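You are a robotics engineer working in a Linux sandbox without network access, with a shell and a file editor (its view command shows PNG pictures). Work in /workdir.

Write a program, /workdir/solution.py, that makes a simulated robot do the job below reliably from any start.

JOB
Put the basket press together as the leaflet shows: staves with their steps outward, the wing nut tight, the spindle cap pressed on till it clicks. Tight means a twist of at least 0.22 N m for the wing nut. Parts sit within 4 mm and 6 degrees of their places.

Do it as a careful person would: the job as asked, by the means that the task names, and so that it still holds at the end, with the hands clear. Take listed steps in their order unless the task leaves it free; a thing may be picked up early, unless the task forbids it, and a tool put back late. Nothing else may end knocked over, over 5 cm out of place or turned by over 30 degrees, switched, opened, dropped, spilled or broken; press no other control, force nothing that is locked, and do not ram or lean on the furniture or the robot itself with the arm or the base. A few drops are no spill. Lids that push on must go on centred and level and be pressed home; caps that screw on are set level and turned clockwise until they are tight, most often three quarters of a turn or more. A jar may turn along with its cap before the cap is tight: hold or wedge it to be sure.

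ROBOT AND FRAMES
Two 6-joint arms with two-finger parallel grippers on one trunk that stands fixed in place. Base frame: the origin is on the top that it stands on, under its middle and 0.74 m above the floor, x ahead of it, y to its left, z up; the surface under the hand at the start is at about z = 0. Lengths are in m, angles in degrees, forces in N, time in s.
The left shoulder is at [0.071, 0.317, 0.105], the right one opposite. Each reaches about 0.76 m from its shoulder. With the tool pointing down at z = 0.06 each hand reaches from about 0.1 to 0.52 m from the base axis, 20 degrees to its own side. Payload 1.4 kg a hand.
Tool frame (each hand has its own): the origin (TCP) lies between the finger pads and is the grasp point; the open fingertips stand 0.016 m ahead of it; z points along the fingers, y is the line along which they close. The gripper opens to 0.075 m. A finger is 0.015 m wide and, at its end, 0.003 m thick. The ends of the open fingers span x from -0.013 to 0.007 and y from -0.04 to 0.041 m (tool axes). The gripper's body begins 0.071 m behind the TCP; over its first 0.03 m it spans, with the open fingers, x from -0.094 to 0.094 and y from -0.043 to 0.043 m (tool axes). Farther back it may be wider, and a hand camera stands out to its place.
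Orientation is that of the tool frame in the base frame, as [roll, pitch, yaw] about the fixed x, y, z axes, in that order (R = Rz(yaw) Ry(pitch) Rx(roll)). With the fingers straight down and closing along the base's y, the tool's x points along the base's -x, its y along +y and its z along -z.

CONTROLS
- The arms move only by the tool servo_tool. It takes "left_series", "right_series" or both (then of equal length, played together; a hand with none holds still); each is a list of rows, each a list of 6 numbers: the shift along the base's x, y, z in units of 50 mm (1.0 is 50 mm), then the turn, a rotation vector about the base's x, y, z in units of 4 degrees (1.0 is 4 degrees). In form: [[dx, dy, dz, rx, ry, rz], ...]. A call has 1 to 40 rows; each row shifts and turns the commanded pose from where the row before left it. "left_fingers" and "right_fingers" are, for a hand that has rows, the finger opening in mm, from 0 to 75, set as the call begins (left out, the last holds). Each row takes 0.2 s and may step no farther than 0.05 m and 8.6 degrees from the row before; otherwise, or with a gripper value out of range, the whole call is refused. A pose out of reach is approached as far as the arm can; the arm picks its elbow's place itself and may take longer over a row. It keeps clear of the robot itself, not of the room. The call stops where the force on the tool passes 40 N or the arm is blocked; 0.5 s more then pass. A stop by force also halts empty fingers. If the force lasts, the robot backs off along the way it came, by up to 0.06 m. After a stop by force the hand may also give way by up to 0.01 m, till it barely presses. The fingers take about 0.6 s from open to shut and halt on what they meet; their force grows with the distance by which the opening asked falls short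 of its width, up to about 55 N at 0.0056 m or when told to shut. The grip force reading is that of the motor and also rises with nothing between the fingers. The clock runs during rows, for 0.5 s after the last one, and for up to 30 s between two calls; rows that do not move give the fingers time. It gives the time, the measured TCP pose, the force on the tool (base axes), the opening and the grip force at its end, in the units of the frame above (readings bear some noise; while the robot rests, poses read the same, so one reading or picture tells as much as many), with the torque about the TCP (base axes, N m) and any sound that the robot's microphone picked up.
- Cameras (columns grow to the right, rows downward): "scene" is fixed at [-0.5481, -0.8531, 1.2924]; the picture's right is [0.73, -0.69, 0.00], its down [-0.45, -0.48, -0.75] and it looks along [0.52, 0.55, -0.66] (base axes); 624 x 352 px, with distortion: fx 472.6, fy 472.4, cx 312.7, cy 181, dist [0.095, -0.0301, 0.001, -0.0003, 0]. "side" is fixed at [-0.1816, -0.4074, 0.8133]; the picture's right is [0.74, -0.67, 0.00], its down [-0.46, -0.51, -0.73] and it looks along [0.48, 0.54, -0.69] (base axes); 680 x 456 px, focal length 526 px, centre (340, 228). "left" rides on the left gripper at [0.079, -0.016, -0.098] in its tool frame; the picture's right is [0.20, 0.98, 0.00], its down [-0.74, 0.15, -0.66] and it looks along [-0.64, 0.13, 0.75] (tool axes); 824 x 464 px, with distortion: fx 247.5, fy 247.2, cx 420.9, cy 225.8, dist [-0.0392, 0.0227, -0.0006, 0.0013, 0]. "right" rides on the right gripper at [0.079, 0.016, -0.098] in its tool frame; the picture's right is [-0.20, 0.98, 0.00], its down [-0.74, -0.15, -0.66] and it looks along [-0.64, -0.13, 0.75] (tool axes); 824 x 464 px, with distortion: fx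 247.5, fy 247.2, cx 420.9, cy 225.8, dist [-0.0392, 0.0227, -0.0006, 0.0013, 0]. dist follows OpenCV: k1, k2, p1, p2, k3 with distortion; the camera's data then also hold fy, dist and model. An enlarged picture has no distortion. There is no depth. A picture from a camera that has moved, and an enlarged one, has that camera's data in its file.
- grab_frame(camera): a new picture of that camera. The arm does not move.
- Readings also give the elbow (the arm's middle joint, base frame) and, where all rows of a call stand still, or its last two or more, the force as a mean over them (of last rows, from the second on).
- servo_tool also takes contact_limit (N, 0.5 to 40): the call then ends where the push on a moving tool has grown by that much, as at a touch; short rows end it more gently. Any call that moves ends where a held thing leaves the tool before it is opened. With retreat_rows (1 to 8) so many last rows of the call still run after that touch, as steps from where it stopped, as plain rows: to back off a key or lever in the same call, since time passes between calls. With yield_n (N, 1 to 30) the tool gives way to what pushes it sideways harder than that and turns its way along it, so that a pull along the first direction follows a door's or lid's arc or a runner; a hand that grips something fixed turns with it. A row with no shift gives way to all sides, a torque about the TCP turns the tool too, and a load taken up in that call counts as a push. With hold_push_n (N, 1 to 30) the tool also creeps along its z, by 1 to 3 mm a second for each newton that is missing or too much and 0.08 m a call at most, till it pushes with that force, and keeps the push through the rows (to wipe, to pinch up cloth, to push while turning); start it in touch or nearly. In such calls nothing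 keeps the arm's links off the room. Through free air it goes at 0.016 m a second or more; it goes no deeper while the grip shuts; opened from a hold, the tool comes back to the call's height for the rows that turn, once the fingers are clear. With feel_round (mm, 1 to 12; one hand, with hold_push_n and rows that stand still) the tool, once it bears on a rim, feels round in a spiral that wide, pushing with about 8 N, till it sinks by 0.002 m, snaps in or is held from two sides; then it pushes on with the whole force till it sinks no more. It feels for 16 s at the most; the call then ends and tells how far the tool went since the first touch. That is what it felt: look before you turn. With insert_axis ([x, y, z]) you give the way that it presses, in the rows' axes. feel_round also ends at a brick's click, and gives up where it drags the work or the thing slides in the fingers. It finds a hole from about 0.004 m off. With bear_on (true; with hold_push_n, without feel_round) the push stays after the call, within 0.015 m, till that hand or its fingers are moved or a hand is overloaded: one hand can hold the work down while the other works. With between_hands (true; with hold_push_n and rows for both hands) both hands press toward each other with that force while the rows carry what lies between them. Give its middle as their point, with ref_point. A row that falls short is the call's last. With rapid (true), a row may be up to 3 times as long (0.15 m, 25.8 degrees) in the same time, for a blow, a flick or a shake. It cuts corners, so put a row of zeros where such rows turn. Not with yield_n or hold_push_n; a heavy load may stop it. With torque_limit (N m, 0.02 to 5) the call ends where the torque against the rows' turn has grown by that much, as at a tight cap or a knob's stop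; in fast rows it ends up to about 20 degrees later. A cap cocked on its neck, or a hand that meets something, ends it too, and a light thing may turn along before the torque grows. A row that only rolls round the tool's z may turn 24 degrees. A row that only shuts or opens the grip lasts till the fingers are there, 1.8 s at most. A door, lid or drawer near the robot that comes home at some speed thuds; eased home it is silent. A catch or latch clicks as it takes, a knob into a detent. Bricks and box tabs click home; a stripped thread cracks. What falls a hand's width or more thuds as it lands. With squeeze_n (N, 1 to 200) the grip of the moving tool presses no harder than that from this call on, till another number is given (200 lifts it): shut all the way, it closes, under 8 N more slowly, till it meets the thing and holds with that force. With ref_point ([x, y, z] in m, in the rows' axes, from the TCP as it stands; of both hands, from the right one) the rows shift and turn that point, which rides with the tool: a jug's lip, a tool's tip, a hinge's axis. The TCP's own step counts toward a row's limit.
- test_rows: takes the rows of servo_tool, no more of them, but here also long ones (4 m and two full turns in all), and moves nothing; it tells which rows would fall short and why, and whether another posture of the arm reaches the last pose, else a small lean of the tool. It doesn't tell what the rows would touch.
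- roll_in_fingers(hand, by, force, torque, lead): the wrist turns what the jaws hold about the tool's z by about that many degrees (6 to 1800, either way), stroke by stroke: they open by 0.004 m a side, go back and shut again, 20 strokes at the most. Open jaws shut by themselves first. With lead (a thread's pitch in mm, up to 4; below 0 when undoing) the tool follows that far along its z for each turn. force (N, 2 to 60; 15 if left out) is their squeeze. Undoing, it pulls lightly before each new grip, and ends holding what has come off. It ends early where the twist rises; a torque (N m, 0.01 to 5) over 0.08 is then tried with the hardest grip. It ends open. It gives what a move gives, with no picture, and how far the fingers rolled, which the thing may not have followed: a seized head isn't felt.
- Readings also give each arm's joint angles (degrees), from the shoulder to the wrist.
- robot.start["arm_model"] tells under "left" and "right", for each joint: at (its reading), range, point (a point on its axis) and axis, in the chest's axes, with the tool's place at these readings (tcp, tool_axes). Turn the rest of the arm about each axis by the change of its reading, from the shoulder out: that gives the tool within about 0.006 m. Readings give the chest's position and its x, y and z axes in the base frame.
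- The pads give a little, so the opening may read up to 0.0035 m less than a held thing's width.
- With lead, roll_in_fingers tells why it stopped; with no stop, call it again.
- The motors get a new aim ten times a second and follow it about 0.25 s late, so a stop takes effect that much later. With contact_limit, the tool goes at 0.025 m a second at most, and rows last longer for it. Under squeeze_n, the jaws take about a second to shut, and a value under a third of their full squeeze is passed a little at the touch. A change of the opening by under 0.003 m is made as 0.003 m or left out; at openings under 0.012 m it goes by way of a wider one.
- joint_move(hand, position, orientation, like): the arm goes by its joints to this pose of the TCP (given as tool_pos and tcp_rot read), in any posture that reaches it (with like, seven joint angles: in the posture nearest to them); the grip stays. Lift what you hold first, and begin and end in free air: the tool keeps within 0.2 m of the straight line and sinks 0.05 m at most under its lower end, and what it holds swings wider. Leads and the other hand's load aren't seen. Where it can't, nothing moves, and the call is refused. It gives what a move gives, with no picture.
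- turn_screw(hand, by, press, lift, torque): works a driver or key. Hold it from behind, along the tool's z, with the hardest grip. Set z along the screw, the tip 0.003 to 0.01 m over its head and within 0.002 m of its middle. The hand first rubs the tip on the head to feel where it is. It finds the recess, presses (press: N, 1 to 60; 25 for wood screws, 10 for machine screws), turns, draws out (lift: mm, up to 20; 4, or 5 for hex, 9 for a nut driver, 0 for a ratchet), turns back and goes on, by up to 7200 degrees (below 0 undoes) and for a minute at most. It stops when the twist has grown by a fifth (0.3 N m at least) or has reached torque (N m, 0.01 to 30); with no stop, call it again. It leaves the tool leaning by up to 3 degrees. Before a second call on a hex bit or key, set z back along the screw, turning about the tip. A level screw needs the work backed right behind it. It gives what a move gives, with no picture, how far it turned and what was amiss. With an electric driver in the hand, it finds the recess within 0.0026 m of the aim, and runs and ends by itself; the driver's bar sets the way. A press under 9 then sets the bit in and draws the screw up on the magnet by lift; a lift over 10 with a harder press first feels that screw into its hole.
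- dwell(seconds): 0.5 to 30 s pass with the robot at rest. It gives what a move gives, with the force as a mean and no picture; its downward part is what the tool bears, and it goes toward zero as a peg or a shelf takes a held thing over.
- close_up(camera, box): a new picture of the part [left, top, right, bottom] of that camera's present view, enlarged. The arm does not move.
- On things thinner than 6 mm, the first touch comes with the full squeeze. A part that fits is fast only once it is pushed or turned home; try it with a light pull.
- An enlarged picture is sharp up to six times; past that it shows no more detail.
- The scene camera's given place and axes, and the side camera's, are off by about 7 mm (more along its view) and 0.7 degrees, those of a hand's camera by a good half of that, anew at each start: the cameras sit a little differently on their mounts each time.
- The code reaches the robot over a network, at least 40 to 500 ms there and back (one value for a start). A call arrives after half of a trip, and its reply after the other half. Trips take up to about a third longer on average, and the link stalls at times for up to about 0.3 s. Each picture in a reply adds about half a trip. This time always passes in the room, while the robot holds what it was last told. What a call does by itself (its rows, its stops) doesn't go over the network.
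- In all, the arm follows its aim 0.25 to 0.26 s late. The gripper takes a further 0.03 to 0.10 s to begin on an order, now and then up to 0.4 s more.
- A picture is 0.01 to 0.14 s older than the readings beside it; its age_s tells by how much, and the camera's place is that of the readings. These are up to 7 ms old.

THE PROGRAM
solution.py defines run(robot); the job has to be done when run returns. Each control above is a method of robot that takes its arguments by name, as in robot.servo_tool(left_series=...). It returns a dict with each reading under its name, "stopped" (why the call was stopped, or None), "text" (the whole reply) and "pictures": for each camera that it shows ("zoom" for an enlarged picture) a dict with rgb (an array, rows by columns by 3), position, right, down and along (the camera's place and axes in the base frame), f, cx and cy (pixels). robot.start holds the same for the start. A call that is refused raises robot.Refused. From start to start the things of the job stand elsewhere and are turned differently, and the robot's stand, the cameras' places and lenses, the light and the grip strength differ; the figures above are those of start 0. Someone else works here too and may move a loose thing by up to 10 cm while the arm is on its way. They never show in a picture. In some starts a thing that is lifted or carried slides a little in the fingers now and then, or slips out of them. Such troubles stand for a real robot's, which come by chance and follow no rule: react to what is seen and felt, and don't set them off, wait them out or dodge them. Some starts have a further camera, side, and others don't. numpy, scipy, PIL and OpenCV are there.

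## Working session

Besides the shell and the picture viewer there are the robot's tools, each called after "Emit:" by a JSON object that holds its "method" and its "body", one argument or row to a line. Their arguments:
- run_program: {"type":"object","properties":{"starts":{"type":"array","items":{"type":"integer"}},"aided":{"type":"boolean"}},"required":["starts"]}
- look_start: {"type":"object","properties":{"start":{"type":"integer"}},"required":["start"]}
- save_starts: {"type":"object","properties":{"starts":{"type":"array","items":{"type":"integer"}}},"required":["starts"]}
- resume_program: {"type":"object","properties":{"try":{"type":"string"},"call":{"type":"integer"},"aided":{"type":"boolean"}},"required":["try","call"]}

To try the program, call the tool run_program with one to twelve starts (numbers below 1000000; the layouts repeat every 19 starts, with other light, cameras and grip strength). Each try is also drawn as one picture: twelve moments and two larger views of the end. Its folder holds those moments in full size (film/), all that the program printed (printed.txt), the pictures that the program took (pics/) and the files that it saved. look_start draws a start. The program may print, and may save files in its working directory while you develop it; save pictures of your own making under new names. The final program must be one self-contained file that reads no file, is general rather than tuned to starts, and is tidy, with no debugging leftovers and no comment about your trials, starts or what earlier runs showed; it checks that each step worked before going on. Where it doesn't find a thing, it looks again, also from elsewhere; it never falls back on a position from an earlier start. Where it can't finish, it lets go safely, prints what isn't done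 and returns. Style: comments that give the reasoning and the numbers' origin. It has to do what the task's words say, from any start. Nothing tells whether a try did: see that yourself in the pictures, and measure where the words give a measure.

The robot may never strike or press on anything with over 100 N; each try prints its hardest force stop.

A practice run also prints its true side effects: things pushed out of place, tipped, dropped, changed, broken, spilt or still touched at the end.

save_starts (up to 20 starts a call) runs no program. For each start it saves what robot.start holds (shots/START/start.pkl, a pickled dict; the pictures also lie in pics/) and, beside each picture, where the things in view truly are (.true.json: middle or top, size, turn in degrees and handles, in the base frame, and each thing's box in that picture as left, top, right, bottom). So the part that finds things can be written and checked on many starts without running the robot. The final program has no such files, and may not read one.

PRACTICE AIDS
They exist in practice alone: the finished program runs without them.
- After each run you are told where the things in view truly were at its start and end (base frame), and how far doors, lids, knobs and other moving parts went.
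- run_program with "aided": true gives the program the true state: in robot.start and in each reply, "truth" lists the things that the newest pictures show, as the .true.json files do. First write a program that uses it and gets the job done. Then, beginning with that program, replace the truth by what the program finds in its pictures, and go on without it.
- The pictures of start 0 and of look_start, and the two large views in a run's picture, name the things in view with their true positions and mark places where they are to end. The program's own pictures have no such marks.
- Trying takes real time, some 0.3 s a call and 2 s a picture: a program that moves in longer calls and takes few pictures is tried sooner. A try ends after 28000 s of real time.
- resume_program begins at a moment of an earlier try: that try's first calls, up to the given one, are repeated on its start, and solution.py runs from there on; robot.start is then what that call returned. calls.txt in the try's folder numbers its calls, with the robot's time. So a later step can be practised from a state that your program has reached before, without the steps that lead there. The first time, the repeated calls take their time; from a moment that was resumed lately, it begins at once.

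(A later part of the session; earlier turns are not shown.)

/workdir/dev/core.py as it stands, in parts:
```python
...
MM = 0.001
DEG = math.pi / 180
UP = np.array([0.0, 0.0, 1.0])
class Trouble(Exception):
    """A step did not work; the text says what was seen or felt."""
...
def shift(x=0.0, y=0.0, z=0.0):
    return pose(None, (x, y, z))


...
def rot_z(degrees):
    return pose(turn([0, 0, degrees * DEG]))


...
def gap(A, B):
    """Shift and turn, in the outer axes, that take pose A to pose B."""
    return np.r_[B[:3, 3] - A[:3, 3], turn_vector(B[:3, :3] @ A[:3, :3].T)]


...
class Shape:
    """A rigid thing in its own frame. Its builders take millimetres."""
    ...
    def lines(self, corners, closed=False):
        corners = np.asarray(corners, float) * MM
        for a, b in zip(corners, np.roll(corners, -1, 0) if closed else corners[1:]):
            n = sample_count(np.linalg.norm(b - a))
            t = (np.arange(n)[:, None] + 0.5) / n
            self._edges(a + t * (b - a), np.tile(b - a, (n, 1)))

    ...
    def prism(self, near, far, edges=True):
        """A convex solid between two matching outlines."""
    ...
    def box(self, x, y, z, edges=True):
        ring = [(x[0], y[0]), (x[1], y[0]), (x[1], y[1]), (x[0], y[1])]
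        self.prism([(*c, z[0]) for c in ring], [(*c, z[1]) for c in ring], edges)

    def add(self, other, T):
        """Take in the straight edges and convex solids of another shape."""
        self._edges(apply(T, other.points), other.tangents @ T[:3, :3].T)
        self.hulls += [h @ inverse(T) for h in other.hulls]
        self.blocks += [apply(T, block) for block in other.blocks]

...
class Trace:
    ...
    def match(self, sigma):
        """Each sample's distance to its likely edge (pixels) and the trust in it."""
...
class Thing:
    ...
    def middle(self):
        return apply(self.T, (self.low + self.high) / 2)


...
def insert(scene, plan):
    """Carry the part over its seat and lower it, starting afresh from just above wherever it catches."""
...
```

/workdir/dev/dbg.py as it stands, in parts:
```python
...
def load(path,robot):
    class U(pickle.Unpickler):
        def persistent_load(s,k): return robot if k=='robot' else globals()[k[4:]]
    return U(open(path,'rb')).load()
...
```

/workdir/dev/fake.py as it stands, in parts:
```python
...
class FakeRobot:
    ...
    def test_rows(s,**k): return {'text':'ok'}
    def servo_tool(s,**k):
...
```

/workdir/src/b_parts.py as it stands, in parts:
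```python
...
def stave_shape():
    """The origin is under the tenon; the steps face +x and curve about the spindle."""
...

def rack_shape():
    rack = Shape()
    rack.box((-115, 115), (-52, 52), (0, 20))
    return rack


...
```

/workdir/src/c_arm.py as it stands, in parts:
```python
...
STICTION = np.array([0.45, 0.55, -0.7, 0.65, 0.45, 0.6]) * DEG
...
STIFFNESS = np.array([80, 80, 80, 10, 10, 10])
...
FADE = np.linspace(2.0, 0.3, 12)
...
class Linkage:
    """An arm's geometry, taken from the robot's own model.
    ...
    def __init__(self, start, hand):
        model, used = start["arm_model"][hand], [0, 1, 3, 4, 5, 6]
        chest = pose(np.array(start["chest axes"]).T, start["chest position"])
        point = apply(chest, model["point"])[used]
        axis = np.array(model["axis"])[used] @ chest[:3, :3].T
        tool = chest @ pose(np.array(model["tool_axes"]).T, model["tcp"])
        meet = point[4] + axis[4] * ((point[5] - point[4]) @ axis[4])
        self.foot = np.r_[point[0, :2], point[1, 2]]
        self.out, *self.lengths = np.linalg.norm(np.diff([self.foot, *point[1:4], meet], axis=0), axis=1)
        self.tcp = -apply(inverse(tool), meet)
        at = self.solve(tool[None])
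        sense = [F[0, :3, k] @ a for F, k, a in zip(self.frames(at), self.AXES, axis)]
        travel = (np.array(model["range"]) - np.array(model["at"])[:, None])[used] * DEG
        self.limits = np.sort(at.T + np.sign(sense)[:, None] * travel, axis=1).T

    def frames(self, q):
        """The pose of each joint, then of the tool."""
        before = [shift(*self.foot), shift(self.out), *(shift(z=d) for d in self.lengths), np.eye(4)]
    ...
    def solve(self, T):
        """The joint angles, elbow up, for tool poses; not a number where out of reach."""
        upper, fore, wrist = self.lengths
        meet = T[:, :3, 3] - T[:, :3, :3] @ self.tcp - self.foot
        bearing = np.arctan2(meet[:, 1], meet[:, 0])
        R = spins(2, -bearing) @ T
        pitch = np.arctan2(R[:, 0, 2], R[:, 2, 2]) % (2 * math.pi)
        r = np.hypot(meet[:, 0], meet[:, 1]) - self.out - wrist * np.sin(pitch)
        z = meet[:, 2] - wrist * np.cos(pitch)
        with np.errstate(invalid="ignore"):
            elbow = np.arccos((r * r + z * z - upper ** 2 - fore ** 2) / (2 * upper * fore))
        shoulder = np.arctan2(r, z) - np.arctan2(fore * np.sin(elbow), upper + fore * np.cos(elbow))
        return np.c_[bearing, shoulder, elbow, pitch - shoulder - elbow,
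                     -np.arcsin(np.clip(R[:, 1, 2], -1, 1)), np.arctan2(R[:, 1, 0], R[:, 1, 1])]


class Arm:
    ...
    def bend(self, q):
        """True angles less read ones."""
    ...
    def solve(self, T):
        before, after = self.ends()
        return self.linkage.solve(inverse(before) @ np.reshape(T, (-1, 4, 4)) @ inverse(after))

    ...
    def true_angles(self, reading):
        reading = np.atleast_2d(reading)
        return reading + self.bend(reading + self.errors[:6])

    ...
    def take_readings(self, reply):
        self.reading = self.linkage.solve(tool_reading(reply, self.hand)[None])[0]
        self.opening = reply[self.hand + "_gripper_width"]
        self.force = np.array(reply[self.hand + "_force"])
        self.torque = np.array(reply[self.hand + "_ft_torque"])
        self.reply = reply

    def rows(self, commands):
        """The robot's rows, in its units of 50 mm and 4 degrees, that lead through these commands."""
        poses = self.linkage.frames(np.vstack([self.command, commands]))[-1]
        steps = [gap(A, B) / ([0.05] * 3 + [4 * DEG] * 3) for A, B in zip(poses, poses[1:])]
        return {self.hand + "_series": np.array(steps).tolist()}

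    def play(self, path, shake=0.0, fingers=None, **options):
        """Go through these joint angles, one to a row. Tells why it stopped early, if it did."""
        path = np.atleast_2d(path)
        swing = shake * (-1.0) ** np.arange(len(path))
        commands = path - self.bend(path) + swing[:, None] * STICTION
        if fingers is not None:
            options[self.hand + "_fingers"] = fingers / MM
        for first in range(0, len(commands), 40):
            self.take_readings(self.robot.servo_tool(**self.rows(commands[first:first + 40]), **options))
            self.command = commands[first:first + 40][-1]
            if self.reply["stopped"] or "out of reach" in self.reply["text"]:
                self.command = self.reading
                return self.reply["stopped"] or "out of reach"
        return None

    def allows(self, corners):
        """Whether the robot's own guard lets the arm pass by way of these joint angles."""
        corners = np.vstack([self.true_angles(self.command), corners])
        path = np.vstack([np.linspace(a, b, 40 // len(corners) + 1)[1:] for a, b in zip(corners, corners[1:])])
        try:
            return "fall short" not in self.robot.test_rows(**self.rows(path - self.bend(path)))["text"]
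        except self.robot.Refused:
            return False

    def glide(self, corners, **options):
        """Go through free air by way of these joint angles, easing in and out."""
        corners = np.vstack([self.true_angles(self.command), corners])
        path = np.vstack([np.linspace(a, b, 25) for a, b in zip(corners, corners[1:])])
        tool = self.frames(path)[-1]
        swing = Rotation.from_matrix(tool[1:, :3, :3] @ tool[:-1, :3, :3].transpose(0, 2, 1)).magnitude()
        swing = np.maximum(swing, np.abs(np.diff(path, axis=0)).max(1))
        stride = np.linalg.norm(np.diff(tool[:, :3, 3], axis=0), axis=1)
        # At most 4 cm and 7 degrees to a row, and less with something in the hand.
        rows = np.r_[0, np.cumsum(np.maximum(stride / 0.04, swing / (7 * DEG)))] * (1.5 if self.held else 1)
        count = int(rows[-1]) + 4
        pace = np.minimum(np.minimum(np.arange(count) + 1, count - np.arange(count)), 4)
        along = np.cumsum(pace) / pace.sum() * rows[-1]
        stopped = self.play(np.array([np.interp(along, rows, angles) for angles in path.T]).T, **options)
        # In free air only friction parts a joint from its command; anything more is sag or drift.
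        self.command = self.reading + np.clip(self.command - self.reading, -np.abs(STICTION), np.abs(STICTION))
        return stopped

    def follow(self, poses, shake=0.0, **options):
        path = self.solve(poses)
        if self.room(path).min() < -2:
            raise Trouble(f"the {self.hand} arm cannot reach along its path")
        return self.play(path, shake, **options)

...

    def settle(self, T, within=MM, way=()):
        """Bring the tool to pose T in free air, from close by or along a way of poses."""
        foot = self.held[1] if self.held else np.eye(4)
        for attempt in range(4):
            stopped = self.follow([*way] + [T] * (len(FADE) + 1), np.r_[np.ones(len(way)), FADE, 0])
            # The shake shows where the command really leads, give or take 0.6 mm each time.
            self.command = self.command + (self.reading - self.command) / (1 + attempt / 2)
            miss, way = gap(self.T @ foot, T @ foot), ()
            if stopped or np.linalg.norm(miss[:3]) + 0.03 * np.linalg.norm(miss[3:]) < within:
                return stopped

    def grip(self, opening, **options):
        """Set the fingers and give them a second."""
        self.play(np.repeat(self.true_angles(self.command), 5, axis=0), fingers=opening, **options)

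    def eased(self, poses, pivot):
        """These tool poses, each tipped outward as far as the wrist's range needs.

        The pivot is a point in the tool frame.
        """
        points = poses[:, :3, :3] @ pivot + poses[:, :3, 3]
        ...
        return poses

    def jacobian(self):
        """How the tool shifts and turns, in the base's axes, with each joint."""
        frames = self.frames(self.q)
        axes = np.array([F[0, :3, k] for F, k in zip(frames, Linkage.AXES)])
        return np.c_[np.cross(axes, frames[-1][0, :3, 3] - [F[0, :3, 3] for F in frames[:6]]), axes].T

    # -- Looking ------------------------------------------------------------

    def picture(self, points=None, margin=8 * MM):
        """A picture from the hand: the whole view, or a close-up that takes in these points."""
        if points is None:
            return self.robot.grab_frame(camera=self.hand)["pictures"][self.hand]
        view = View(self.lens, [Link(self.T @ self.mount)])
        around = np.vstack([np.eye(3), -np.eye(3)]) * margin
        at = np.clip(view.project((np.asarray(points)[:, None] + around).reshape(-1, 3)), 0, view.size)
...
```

```bash
cd /workdir; python3 - <<'E'
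import json,glob
for s in range(19):
    th={}
    for f in glob.glob(f'shots/{s}/pics/*.true.json'):
        d=json.load(open(f)); d=d if isinstance(d,list) else d.get('things',d)
        for t in d: th[(t['name'],tuple(t['centre']))]=t
    known=('beech stave','drain plate','wide hoop','narrow hoop','press plate','thrust collar','wing nut','spindle cap','stave holder')
    print(s,[(n,c,t.get('size')) for (n,c),t in th.items() if n not in known and 'press' not in n and 'leaf' not in n])
    if s==0: print([(n,c,t.get('size'),t.get('yaw')) for (n,c),t in th.items() if 'press' in n or 'leaf' in n])
E
grep -c 'NO PLAN' runs/028_start*/printed.txt; grep -h 'NO PLAN' runs/028_start*/printed.txt | sort | uniq -c; cat dev/lay.py dev/p3.py dev/s2.py
```

```text
0 [('tea light', (0.41, -0.59, 0.028), [0.038, 0.038, 0.015])]
[('press plate', (0.478, -0.221, 0.044), [0.077, 0.077, 0.088], -120.0)]
1 []
2 [('tea light', (0.41, -0.59, 0.028), [0.038, 0.038, 0.015])]
3 [('tea light', (0.41, -0.59, 0.028), [0.038, 0.038, 0.015])]
4 [('tea light', (0.41, -0.59, 0.028), [0.038, 0.038, 0.015])]
5 [('tea light', (0.41, -0.59, 0.028), [0.038, 0.038, 0.015])]
6 [('tea light', (0.41, -0.59, 0.028), [0.038, 0.038, 0.015])]
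7 [('tea light', (0.41, -0.59, 0.028), [0.038, 0.038, 0.015])]
8 []
9 []
10 [('tea light', (0.41, -0.59, 0.028), [0.038, 0.038, 0.015])]
11 [('tea light', (0.41, -0.59, 0.028), [0.038, 0.038, 0.015])]
12 [('tea light', (0.41, -0.59, 0.028), [0.038, 0.038, 0.015])]
13 []
14 []
15 [('tea light', (0.41, -0.59, 0.028), [0.038, 0.038, 0.015])]
16 [('tea light', (0.41, -0.59, 0.028), [0.038, 0.038, 0.015])]
17 []
18 [('tea light', (0.41, -0.59, 0.028), [0.038, 0.038, 0.015])]
runs/028_start1/printed.txt:0
runs/028_start10/printed.txt:0
runs/028_start14/printed.txt:0
runs/028_start17/printed.txt:1
runs/028_start2/printed.txt:0
runs/028_start3/printed.txt:1
runs/028_start4/printed.txt:0
runs/028_start5/printed.txt:0
runs/028_start6/printed.txt:6
runs/028_start7/printed.txt:3
runs/028_start8/printed.txt:0
runs/028_start9/printed.txt:1
      3 NO PLAN 10
      2 NO PLAN 11
      1 NO PLAN 12
      1 NO PLAN 13
      1 NO PLAN 14
      2 NO PLAN 7
      2 NO PLAN 8
from off import *
import json
def layout(s):
    st=pickle.load(open(f'/workdir/shots/{s}/start.pkl','rb'));r=Fake();r.start=st;sc=Scene(r)
    th={}
    for f in glob.glob(f'/workdir/shots/{s}/pics/*.true.json'):
        for t in json.load(open(f))['things']: th[(t['name'],tuple(t['centre']))]=t
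    sc.press=Thing('press',press_shape(),shift(.35,.15));sc.things.append(sc.press)
    parts=kit();S=[t for t in th.values() if t['name']=='beech stave']
    c=np.mean([t['centre'] for t in S],0)
    for p in parts:
        if p.name=='stave':
            t=S.pop();a=t['yaw']+90;p.T=shift(*t['centre'][:2],.006)@rot_z(a)@shift(-4.25*MM)
            assert p.T[:2,0]@(p.T[:2,3]-c[:2])>0
        else:
            t=[t for t in th.values() if t['name']==p.name][0];p.T=shift(*t['centre'][:2])@rot_z(t['yaw'])
    sc.rack=Thing('rack',rack_shape(),shift(*c[:2])@rot_z(a+90));sc.things+=parts+[sc.rack]
    for arm in sc.arms: arm.reading=arm.command=np.array([35*np.sign(arm.linkage.foot[1]),-25,80,88,0,0])*DEG
    return sc,parts
def lean(G): return -math.degrees(math.asin(np.clip(G[2,0],-1,1)))
from fake import *
seed=int(sys.argv[1])
for s in map(int,sys.argv[2:]):
    sc=setup(s,seed);P=sc.press.T;parts=sc.parts;loose=parts[1:9];seats=[P@rot_z(45*k)@shift(.0475,0,.036) for k in range(8)]
    Z={0:36,9:68,10:104,11:58,12:146,13:166,14:174};out=f'{s}: ';t0=time.time()
    for n in range(15):
        try:
            st='plan'
            plan=plan_stave(sc,loose,seats) if 1<=n<=8 else plan_carry(sc,parts[n],P@shift(z=Z[n]*MM)@rot_z(90),parts[0].turns() if n==13 else None)
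            if plan is None: out+=f'[{n} noplan] ';continue
            sc.robot.width=plan.part.width;st='pick';pick(sc,plan);st='place';place(sc,plan)
            out+=f'{plan.arm.hand[0]}{lean(plan.grip):.0f} '
        except Trouble as e:
            a=plan.arm;out+=f'[{n} {st} {str(e)[-12:]} c{sc.clearance(a,a.q)[0]/MM:.0f}] ';a.held=None;plan.part.T=plan.seat;a.reading=a.command=parked(a);sc.robot.T[a.hand]=a.linkage.frames(a.reading[None])[-1][0]
        if n==13: parts[13].T=shift(z=-.01)@parts[13].T
        if 1<=n<=8: loose.remove(plan.part);seats=[S for S in seats if S is not plan.seat]
    print(out,f'{time.time()-t0:.0f}s rows',sc.robot.rows,flush=True)
from off import *
s=load('/workdir/runs/020_start0/state_s8_346.pkl');p=pic(glob.glob('/workdir/runs/022_start0/pics/*zoom.png')[0]);arm=s.left
st=pickle.load(open('/workdir/shots/0/start.pkl','rb'));m0=inverse(tool_reading(st,'left'))@camera_pose(st['pictures']['left'])
arm.reading=arm.linkage.solve((camera_pose(p)@inverse(m0))[None])[0];arm.opening=.0246
part=s.loose[0];ims=[]
for rx in(-4,0,4):
  for ry in(-8,-4,0):
    T=part.T@rot_x(rx)@rot_y(ry);link=Link(T,(12,12,2,3,3,8));it=Item(part.shape,link);v=s.view(arm,p,None,[it],[part])
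    f=best_fit([v],link,[shift(*d)@T for d in slides(v,it,.012,3)],(2,1,.5,.25));print(rx,ry,round(f.score(),2),show(gap(np.eye(4),inverse(part.T)@link.T)));ims.append(draw(v)[:,300:600])
mont(ims,5)
print(arm.q/DEG,arm.room(arm.q[None]));print(part.T[:3,3],yaw_of(part.T))
v=s.view(arm,p,None,[Item(part.shape,Link(part.T)),Item(s.rack.shape,Link(s.rack.T)),Item(s.press.shape,Link(s.press.T))],[part,s.rack,s.press]);mont([draw(v)],1,1.8)
```

View /workdir/start0/pics/000_side.png

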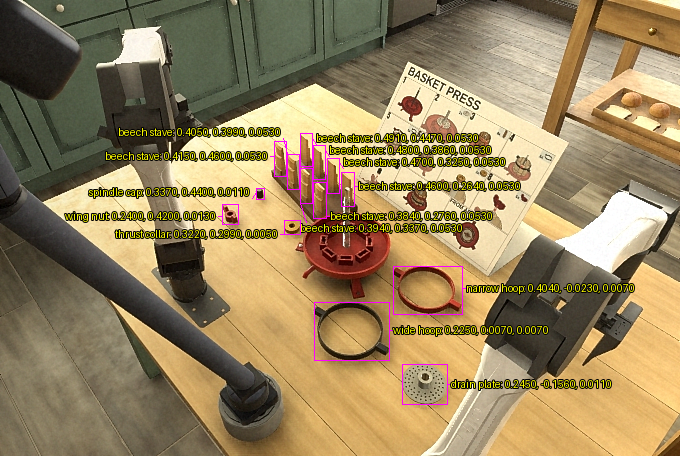

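```bash
cd /workdir; cp -r src src_old; python3 - <<'E'
import re
def sub(f,a,b,n=1):
    s=open(f).read(); assert s.count(a)>=1,(f,a); open(f,'w').write(s.replace(a,b) if n==0 else s.replace(a,b,n))
f='src/c_arm.py'
sub(f,'''        self.limits = np.sort(at.T + np.sign(sense)[:, None] * travel, axis=1).T
''','''        self.limits = np.sort(at.T + np.sign(sense)[:, None] * travel, axis=1).T
        # With the elbow nearly straight, the least error in reach swings it a long way.
        self.limits[0, 2] = max(self.limits[0, 2], 20 * DEG)
''')
sub(f,'''        with np.errstate(invalid="ignore"):
            elbow = np.arccos((r * r + z * z - upper ** 2 - fore ** 2) / (2 * upper * fore))
''','''        cosine = (r * r + z * z - upper ** 2 - fore ** 2) / (2 * upper * fore)
        # The margin lets a noisy reading of a straight arm through.
        elbow = np.where(np.abs(cosine) < 1.02, np.arccos(np.clip(cosine, -1, 1)), np.nan)
''')
s=open(f).read()
a=s.index('    def rows(self, commands):');b=s.index('    def glide(self')
s=s[:a]+'''    def rows(self, commands):
        """The robot's rows, in its units of 50 mm and 4 degrees, that lead through these commands."""
        poses = self.linkage.frames(np.vstack([self.command, commands]))[-1]
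        return np.array([gap(A, B) / ([0.05] * 3 + [4 * DEG] * 3) for A, B in zip(poses, poses[1:])])

    def play(self, path, shake=0.0, fingers=None, **options):
        """Go through these joint angles, one to a row. Tells why it stopped early, if it did."""
        path = np.atleast_2d(path)
        swing = shake * (-1.0) ** np.arange(len(path))
        commands = path - self.bend(path) + swing[:, None] * STICTION
        # A row may step 50 mm and 8.6 degrees; longer steps are split.
        sizes = (np.linalg.norm(self.rows(commands).reshape(-1, 2, 3), axis=2) / (0.9, 2)).max(1)
        commands = np.vstack([np.linspace(a, b, int(size) + 2)[1:]
                              for a, b, size in zip([self.command, *commands], commands, sizes)])
        if fingers is not None:
            options[self.hand + "_fingers"] = min(fingers / MM, 75)
        for first in range(0, len(commands), 40):
            options[self.hand + "_series"] = self.rows(commands[first:first + 40]).tolist()
            try:
                self.take_readings(self.robot.servo_tool(**options))
            except self.robot.Refused as refusal:
                raise Trouble(f"the {self.hand} arm's move was refused: {refusal}") from refusal
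            self.command = commands[first:first + 40][-1]
            stopped = self.reply["stopped"] or ("out of reach" in self.reply["text"] and "out of reach")
            if stopped:
                self.command = self.reading
                if self.held and "left the tool" in stopped:
                    raise Trouble(f"the {self.held[0].name} slipped in the fingers")
                return stopped
        return None

    def allows(self, corners):
        """Whether the robot's own guard lets the arm pass by way of these joint angles."""
        corners = np.vstack([self.true_angles(self.command), corners])
        path = np.vstack([np.linspace(a, b, 40 // len(corners) + 1)[1:] for a, b in zip(corners, corners[1:])])
        try:
            reply = self.robot.test_rows(**{self.hand + "_series": self.rows(path - self.bend(path)).tolist()})
        except self.robot.Refused:
            return False
        return "fall short" not in reply["text"]

'''+s[b:]
a=s.index('    def settle(self');b=s.index('    def grip(self')
s=s[:a]+'''    def settle(self, T, within=MM, way=()):
        """Bring the tool to pose T in free air, from close by or along a way of poses.

        Tells what kept it from getting there, if anything did.
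        """
        foot, before = self.held[1] if self.held else np.eye(4), np.inf
        for attempt in range(4):
            stopped = self.follow([*way] + [T] * (len(FADE) + 1), np.r_[np.ones(len(way)), FADE, 0])
            miss, way = gap(self.T @ foot, T @ foot), ()
            miss = np.linalg.norm(miss[:3]) + 0.03 * np.linalg.norm(miss[3:])
            # A miss that a correction does not shrink means contact; more would only press harder.
            if stopped or miss > max(0.8 * before, within + 3 * MM):
                return stopped or "something holds it back"
            # The shake shows where the command really leads, give or take 0.6 mm each time.
            self.command, before = self.command + (self.reading - self.command) / (1 + attempt / 2), miss
            if miss < within:
                break
        return None

'''+s[b:]
a=s.index('    def jacobian(self');b=s.index('    # -- Looking')
s=s[:a]+'''    def press(self, poses, force, shake):
        """Follow these poses with the load's foot bearing down with this force (N).

        Each joint leads by just what its spring needs. A command that simply lay deeper would
        fold the soft wrist, and tip the load and slide it aside.
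        """
        frames = self.frames(self.q)
        foot = (frames[-1][0] @ self.held[1])[:3, 3]
        torques = [np.cross(F[0, :3, k], foot - F[0, :3, 3]) @ -UP for F, k in zip(frames, Linkage.AXES)]
        return self.play(self.solve(poses) + np.reshape(force, (-1, 1)) * torques / STIFFNESS, shake)

'''+s[b:]
open(f,'w').write(s)

f='src/b_parts.py'
sub(f,'''def rack_shape():
    rack = Shape()
    rack.box((-115, 115), (-52, 52), (0, 20))
    return rack
''','''# The staves come in two rows in their rack, with their steps facing away from its middle.
SLOTS = [rot_z(side) @ shift(33.5 * MM, y * MM, 6 * MM) for side in (90, -90) for y in (-93, -31, 31, 93)]


def rack_shape(slots=()):
    """The rack, with staves in these slots."""
    rack = Shape()
    rack.box((-115, 115), (-52, 52), (0, 20))
    for slot in slots:
        rack.add(stave_shape(), slot)
    return rack


def leaflet_shape():
    """The card faces -x and leans back by 20 degrees on its stand."""
    leaflet = Shape()
    leaflet.lines([(0, -210, 0), (96, -210, 265), (96, 210, 265), (0, 210, 0)], True)
    leaflet.prism(*([(0, y, 0), (96, y, 265), (190, y, 0)] for y in (-210, 210)), False)
    return leaflet
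''')
E
grep TRUTH runs/028_start6/printed.txt | tail -1 | grep -o "('ng nut[^)]*)"; grep -h TRUTH runs/028_start*/printed.txt | grep -o "(' stave', \[[^)]*)" | awk -F'[][,]' '$5<0.06 && $5>0.04' | head -0; python3 - <<'E'
import sys;sys.path.insert(0,'/workdir/dev')
import json,glob,numpy as np
for s in (0,1,2,3,5,9,12):
    th={}
    for f in glob.glob(f'/workdir/shots/{s}/pics/*.true.json'):
        for t in json.load(open(f))['things']: th[(t['name'],tuple(t['centre']))]=t
    S=[t for t in th.values() if t['name']=='beech stave'];c=np.mean([t['centre'] for t in S],0)
    a=np.radians(S[0]['yaw']);R=np.array([[np.cos(a),-np.sin(a)],[np.sin(a),np.cos(a)]])
    print(s,sorted([tuple(((np.array(t['centre'][:2])-c[:2])@R*1000).round().astype(int).tolist()) for t in S]),[(t['name'],t['centre'],t['size']) for t in th.values() if 'holder' in t['name']],c.round(3))
E
```

```text
('ng nut', [0.325, 0.237, 0.013], 166.0, 90)
0 [(-94, 38), (-92, -39), (-32, 38), (-31, -39), (31, -38), (31, 38), (93, -38), (93, 39)] [] [0.437 0.362 0.053]
1 [(-93, -38), (-93, 38), (-31, -39), (-31, 39), (31, -38), (31, 38), (93, -39), (93, 39)] [('stave holder', [0.364, 0.463, 0.01], [0.23, 0.104, 0.02])] [0.364 0.463 0.053]
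2 [(-93, -37), (-93, 39), (-31, -38), (-31, 39), (31, -38), (31, 38), (93, -39), (93, 38)] [] [0.427 0.372 0.053]
3 [(-93, -38), (-93, 38), (-31, -38), (-31, 38), (30, -39), (31, 38), (93, -39), (93, 38)] [] [0.447 0.359 0.053]
5 [(-93, -38), (-93, 39), (-31, -38), (-31, 39), (31, -38), (31, 38), (93, -39), (93, 38)] [] [0.381 0.372 0.053]
9 [(-93, -38), (-93, 38), (-31, -39), (-31, 38), (31, -39), (31, 38), (93, -39), (93, 38)] [('stave holder', [0.348, 0.464, 0.01], [0.23, 0.104, 0.02])] [0.348 0.464 0.053]
12 [(-93, -39), (-93, 37), (-31, -39), (-31, 38), (31, -38), (31, 39), (93, -37), (93, 39)] [] [0.433 0.384 0.053]
```

```bash
cd /workdir/runs; python3 - <<'E'
import re,glob,collections,numpy as np
np.set_printoptions(precision=2,suppress=True,linewidth=170)
P=collections.defaultdict(list);S=collections.defaultdict(list)
for s in [1,2,3,4,5,7,8,9,10,14,17]:
    for l in open(f'028_start{s}/printed.txt'):
        m=re.match(r'\[(\d+) (\d+)s\] plan (.*?) (left|right) lean (\S+)',l)
        if m: cur=m.group(3)
        m=re.match(r'  placed \[(.*)\]',l)
        if m: P[cur].append([float(x) for x in m.group(1).split()])
        if l.startswith('  placed None'): print(s,cur,'None')
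        m=re.match(r'  look (\S+) (\S+)',l)
        if m: S[cur].append([float(m.group(1)),float(m.group(2))])
for k,v in P.items():
    v=np.array(v);print(k,len(v),'min',v.min(0),'max',v.max(0),'| load',np.percentile(np.array(S[k])[:,0],[0,10,50]),'press',np.percentile(np.array(S[k])[:,1],[0,10,50]))
E
cat ../dev/off.py
```

```text
2 thrust collar None
14 stave None
drain plate 10 min [-0.6  -2.77 -1.28 -0.33 -0.51  0.  ] max [1.11 1.55 1.58 0.18 0.18 0.  ] | load [0.61 0.67 0.71] press [0.51 0.56 0.58]
stave 78 min [-2.28 -1.58 -2.55 -1.06 -1.65 -2.8 ] max [0.75 1.88 0.88 1.59 1.64 0.77] | load [0.34 0.59 0.65] press [0.3  0.56 0.61]
wide hoop 8 min [-0.67 -0.93  0.37 -0.44 -0.14 -0.34] max [ 0.95  0.84  1.64 -0.22 -0.01  0.42] | load [0.74 0.75 0.76] press [0.48 0.51 0.55]
narrow hoop 7 min [-0.63  0.88  0.59 -0.83 -0.12 -0.41] max [ 1.67  1.73  1.37 -0.41  0.07  0.7 ] | load [0.29 0.34 0.75] press [0.11 0.35 0.48]
press plate 9 min [-2.27 -3.07  0.02 -0.04 -0.4  -0.  ] max [ 2.24  0.15  1.74  0.94 -0.05 -0.  ] | load [0.56 0.57 0.62] press [0. 0. 0.]
thrust collar 5 min [-0.15 -0.61 -0.13 -0.27 -0.25 -0.  ] max [ 0.55  0.51  0.75  0.15  0.14 -0.  ] | load [0.62 0.71 0.79] press [0.52 0.52 0.63]
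wing nut 7 min [-1.82 -2.23 -1.86 -0.95 -0.17 -2.18] max [ 0.06  0.75 -0.14  1.33  0.6   2.27] | load [0.52 0.54 0.6 ] press [0.54 0.56 0.6 ]
spindle cap 7 min [-2.09 -0.78 -1.87 -0.02 -0.63  0.  ] max [0.04 0.44 1.8  0.37 0.29 0.  ] | load [0.65 0.67 0.7 ] press [0.28 0.35 0.68]
import sys,pickle,glob,os,time
sys.path.insert(0,'/workdir/dev')
import core
from core import *
np.set_printoptions(precision=2,suppress=True,linewidth=170)
def show(d): return np.r_[d[:3]/MM,d[3:]/DEG]
class Fake: pass
def load(path,robot=None):
    robot=robot or Fake()
    class U(pickle.Unpickler):
        def persistent_load(s,k): return robot if k=='robot' else getattr(core,k[4:])
    return U(open(path,'rb')).load()
def draw(view):
    im=view.picture['rgb'][:,:,::-1].copy()
    for t in view.traces():
        t.search(4); t.match(max(.8,.3*t.scale()))
        for u,s in zip(t.at,t.support): cv2.circle(im,tuple(int(x) for x in u*16),12,(0,255,0) if s>.2 else(255,0,255),-1,cv2.LINE_AA,4)
    return im
def mont(ims,cols,sc=1,path='/workdir/pics/m.png'):
    ims=[cv2.resize(i,None,fx=sc,fy=sc,interpolation=cv2.INTER_AREA) for i in ims]
    H=max(i.shape[0] for i in ims);W=max(i.shape[1] for i in ims);rows=(len(ims)+cols-1)//cols
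    M=np.zeros((H*rows,W*cols,3),np.uint8)
    for k,i in enumerate(ims):M[k//cols*H:k//cols*H+i.shape[0],k%cols*W:k%cols*W+i.shape[1]]=i
    cv2.imwrite(path,M)
from scipy.spatial import cKDTree
def dimfit(views,items,fn,P,free,widths=(1,.7,.5,.35,.25,.2,.2),sd=1.5):
    p0=dict(P)
    for w in widths:
        s=fn(**P)
        for it in items: it.shape=s
        f=Fit(views,(w,));n=6*len(f.slots);N=n+len(free);H=np.zeros((N,N));b=np.zeros(N)
        for link,k in f.slots.items(): H[6*k:6*k+6,6*k:6*k+6]=link.weight;b[6*k:6*k+6]=-link.weight@link.offset()
        pert={}
        for j,k in enumerate(free):
            H[n+j,n+j]=sd**-2;b[n+j]=-(P[k]-p0[k])/sd**2;Q=dict(P);Q[k]+=1e-4;pert[k]=fn(**Q)
        for t in f.traces:
            away,trust=t.match(t.sigma);ww=trust*np.minimum(t.length,5)/20/t.sigma**2
            J=np.zeros((len(away),N));J[:,:n]=t.rows(f.slots);T=chain_pose(t.item.chain);eye=apply(inverse(T),chain_pose(t.view.chain)[:3,3])
            if t.item in items:
                base=t.item.shape.edges_from(eye)[0];idx=cKDTree(base).query(t.points)[1];g=t.gradient()@T[:3,:3]
                for j,k in enumerate(free):
                    q=pert[k].edges_from(eye)[0]
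                    if len(q)==len(base): J[:,n+j]=(g*(q-base)[idx]).sum(1)/1e-4
            H+=J.T@(J*ww[:,None]);b+=J.T@(ww*away)
        C=np.linalg.inv(H);d=C@b
        for link,k in f.slots.items(): link.T=link.T@pose(turn(d[6*k+3:6*k+6]),d[6*k:6*k+3])
        for j,k in enumerate(free): P[k]+=d[n+j]
    s=fn(**P)
    for it in items: it.shape=s
    print(', '.join(f'{k}={P[k]:.2f}({math.sqrt(C[n+j,n+j]):.2f})' for j,k in enumerate(free)))
    return Fit(views,(.2,))
import json
def pic(path):
    p=json.load(open(path[:-4]+'.json'));p['rgb']=cv2.imread(path)[:,:,::-1].copy();return p
def at_picture(arm,p,opening=None):
    """put the arm where it stood for this picture (zoom pictures look along other axes)"""
    arm.picture=lambda *a,**k:p
```

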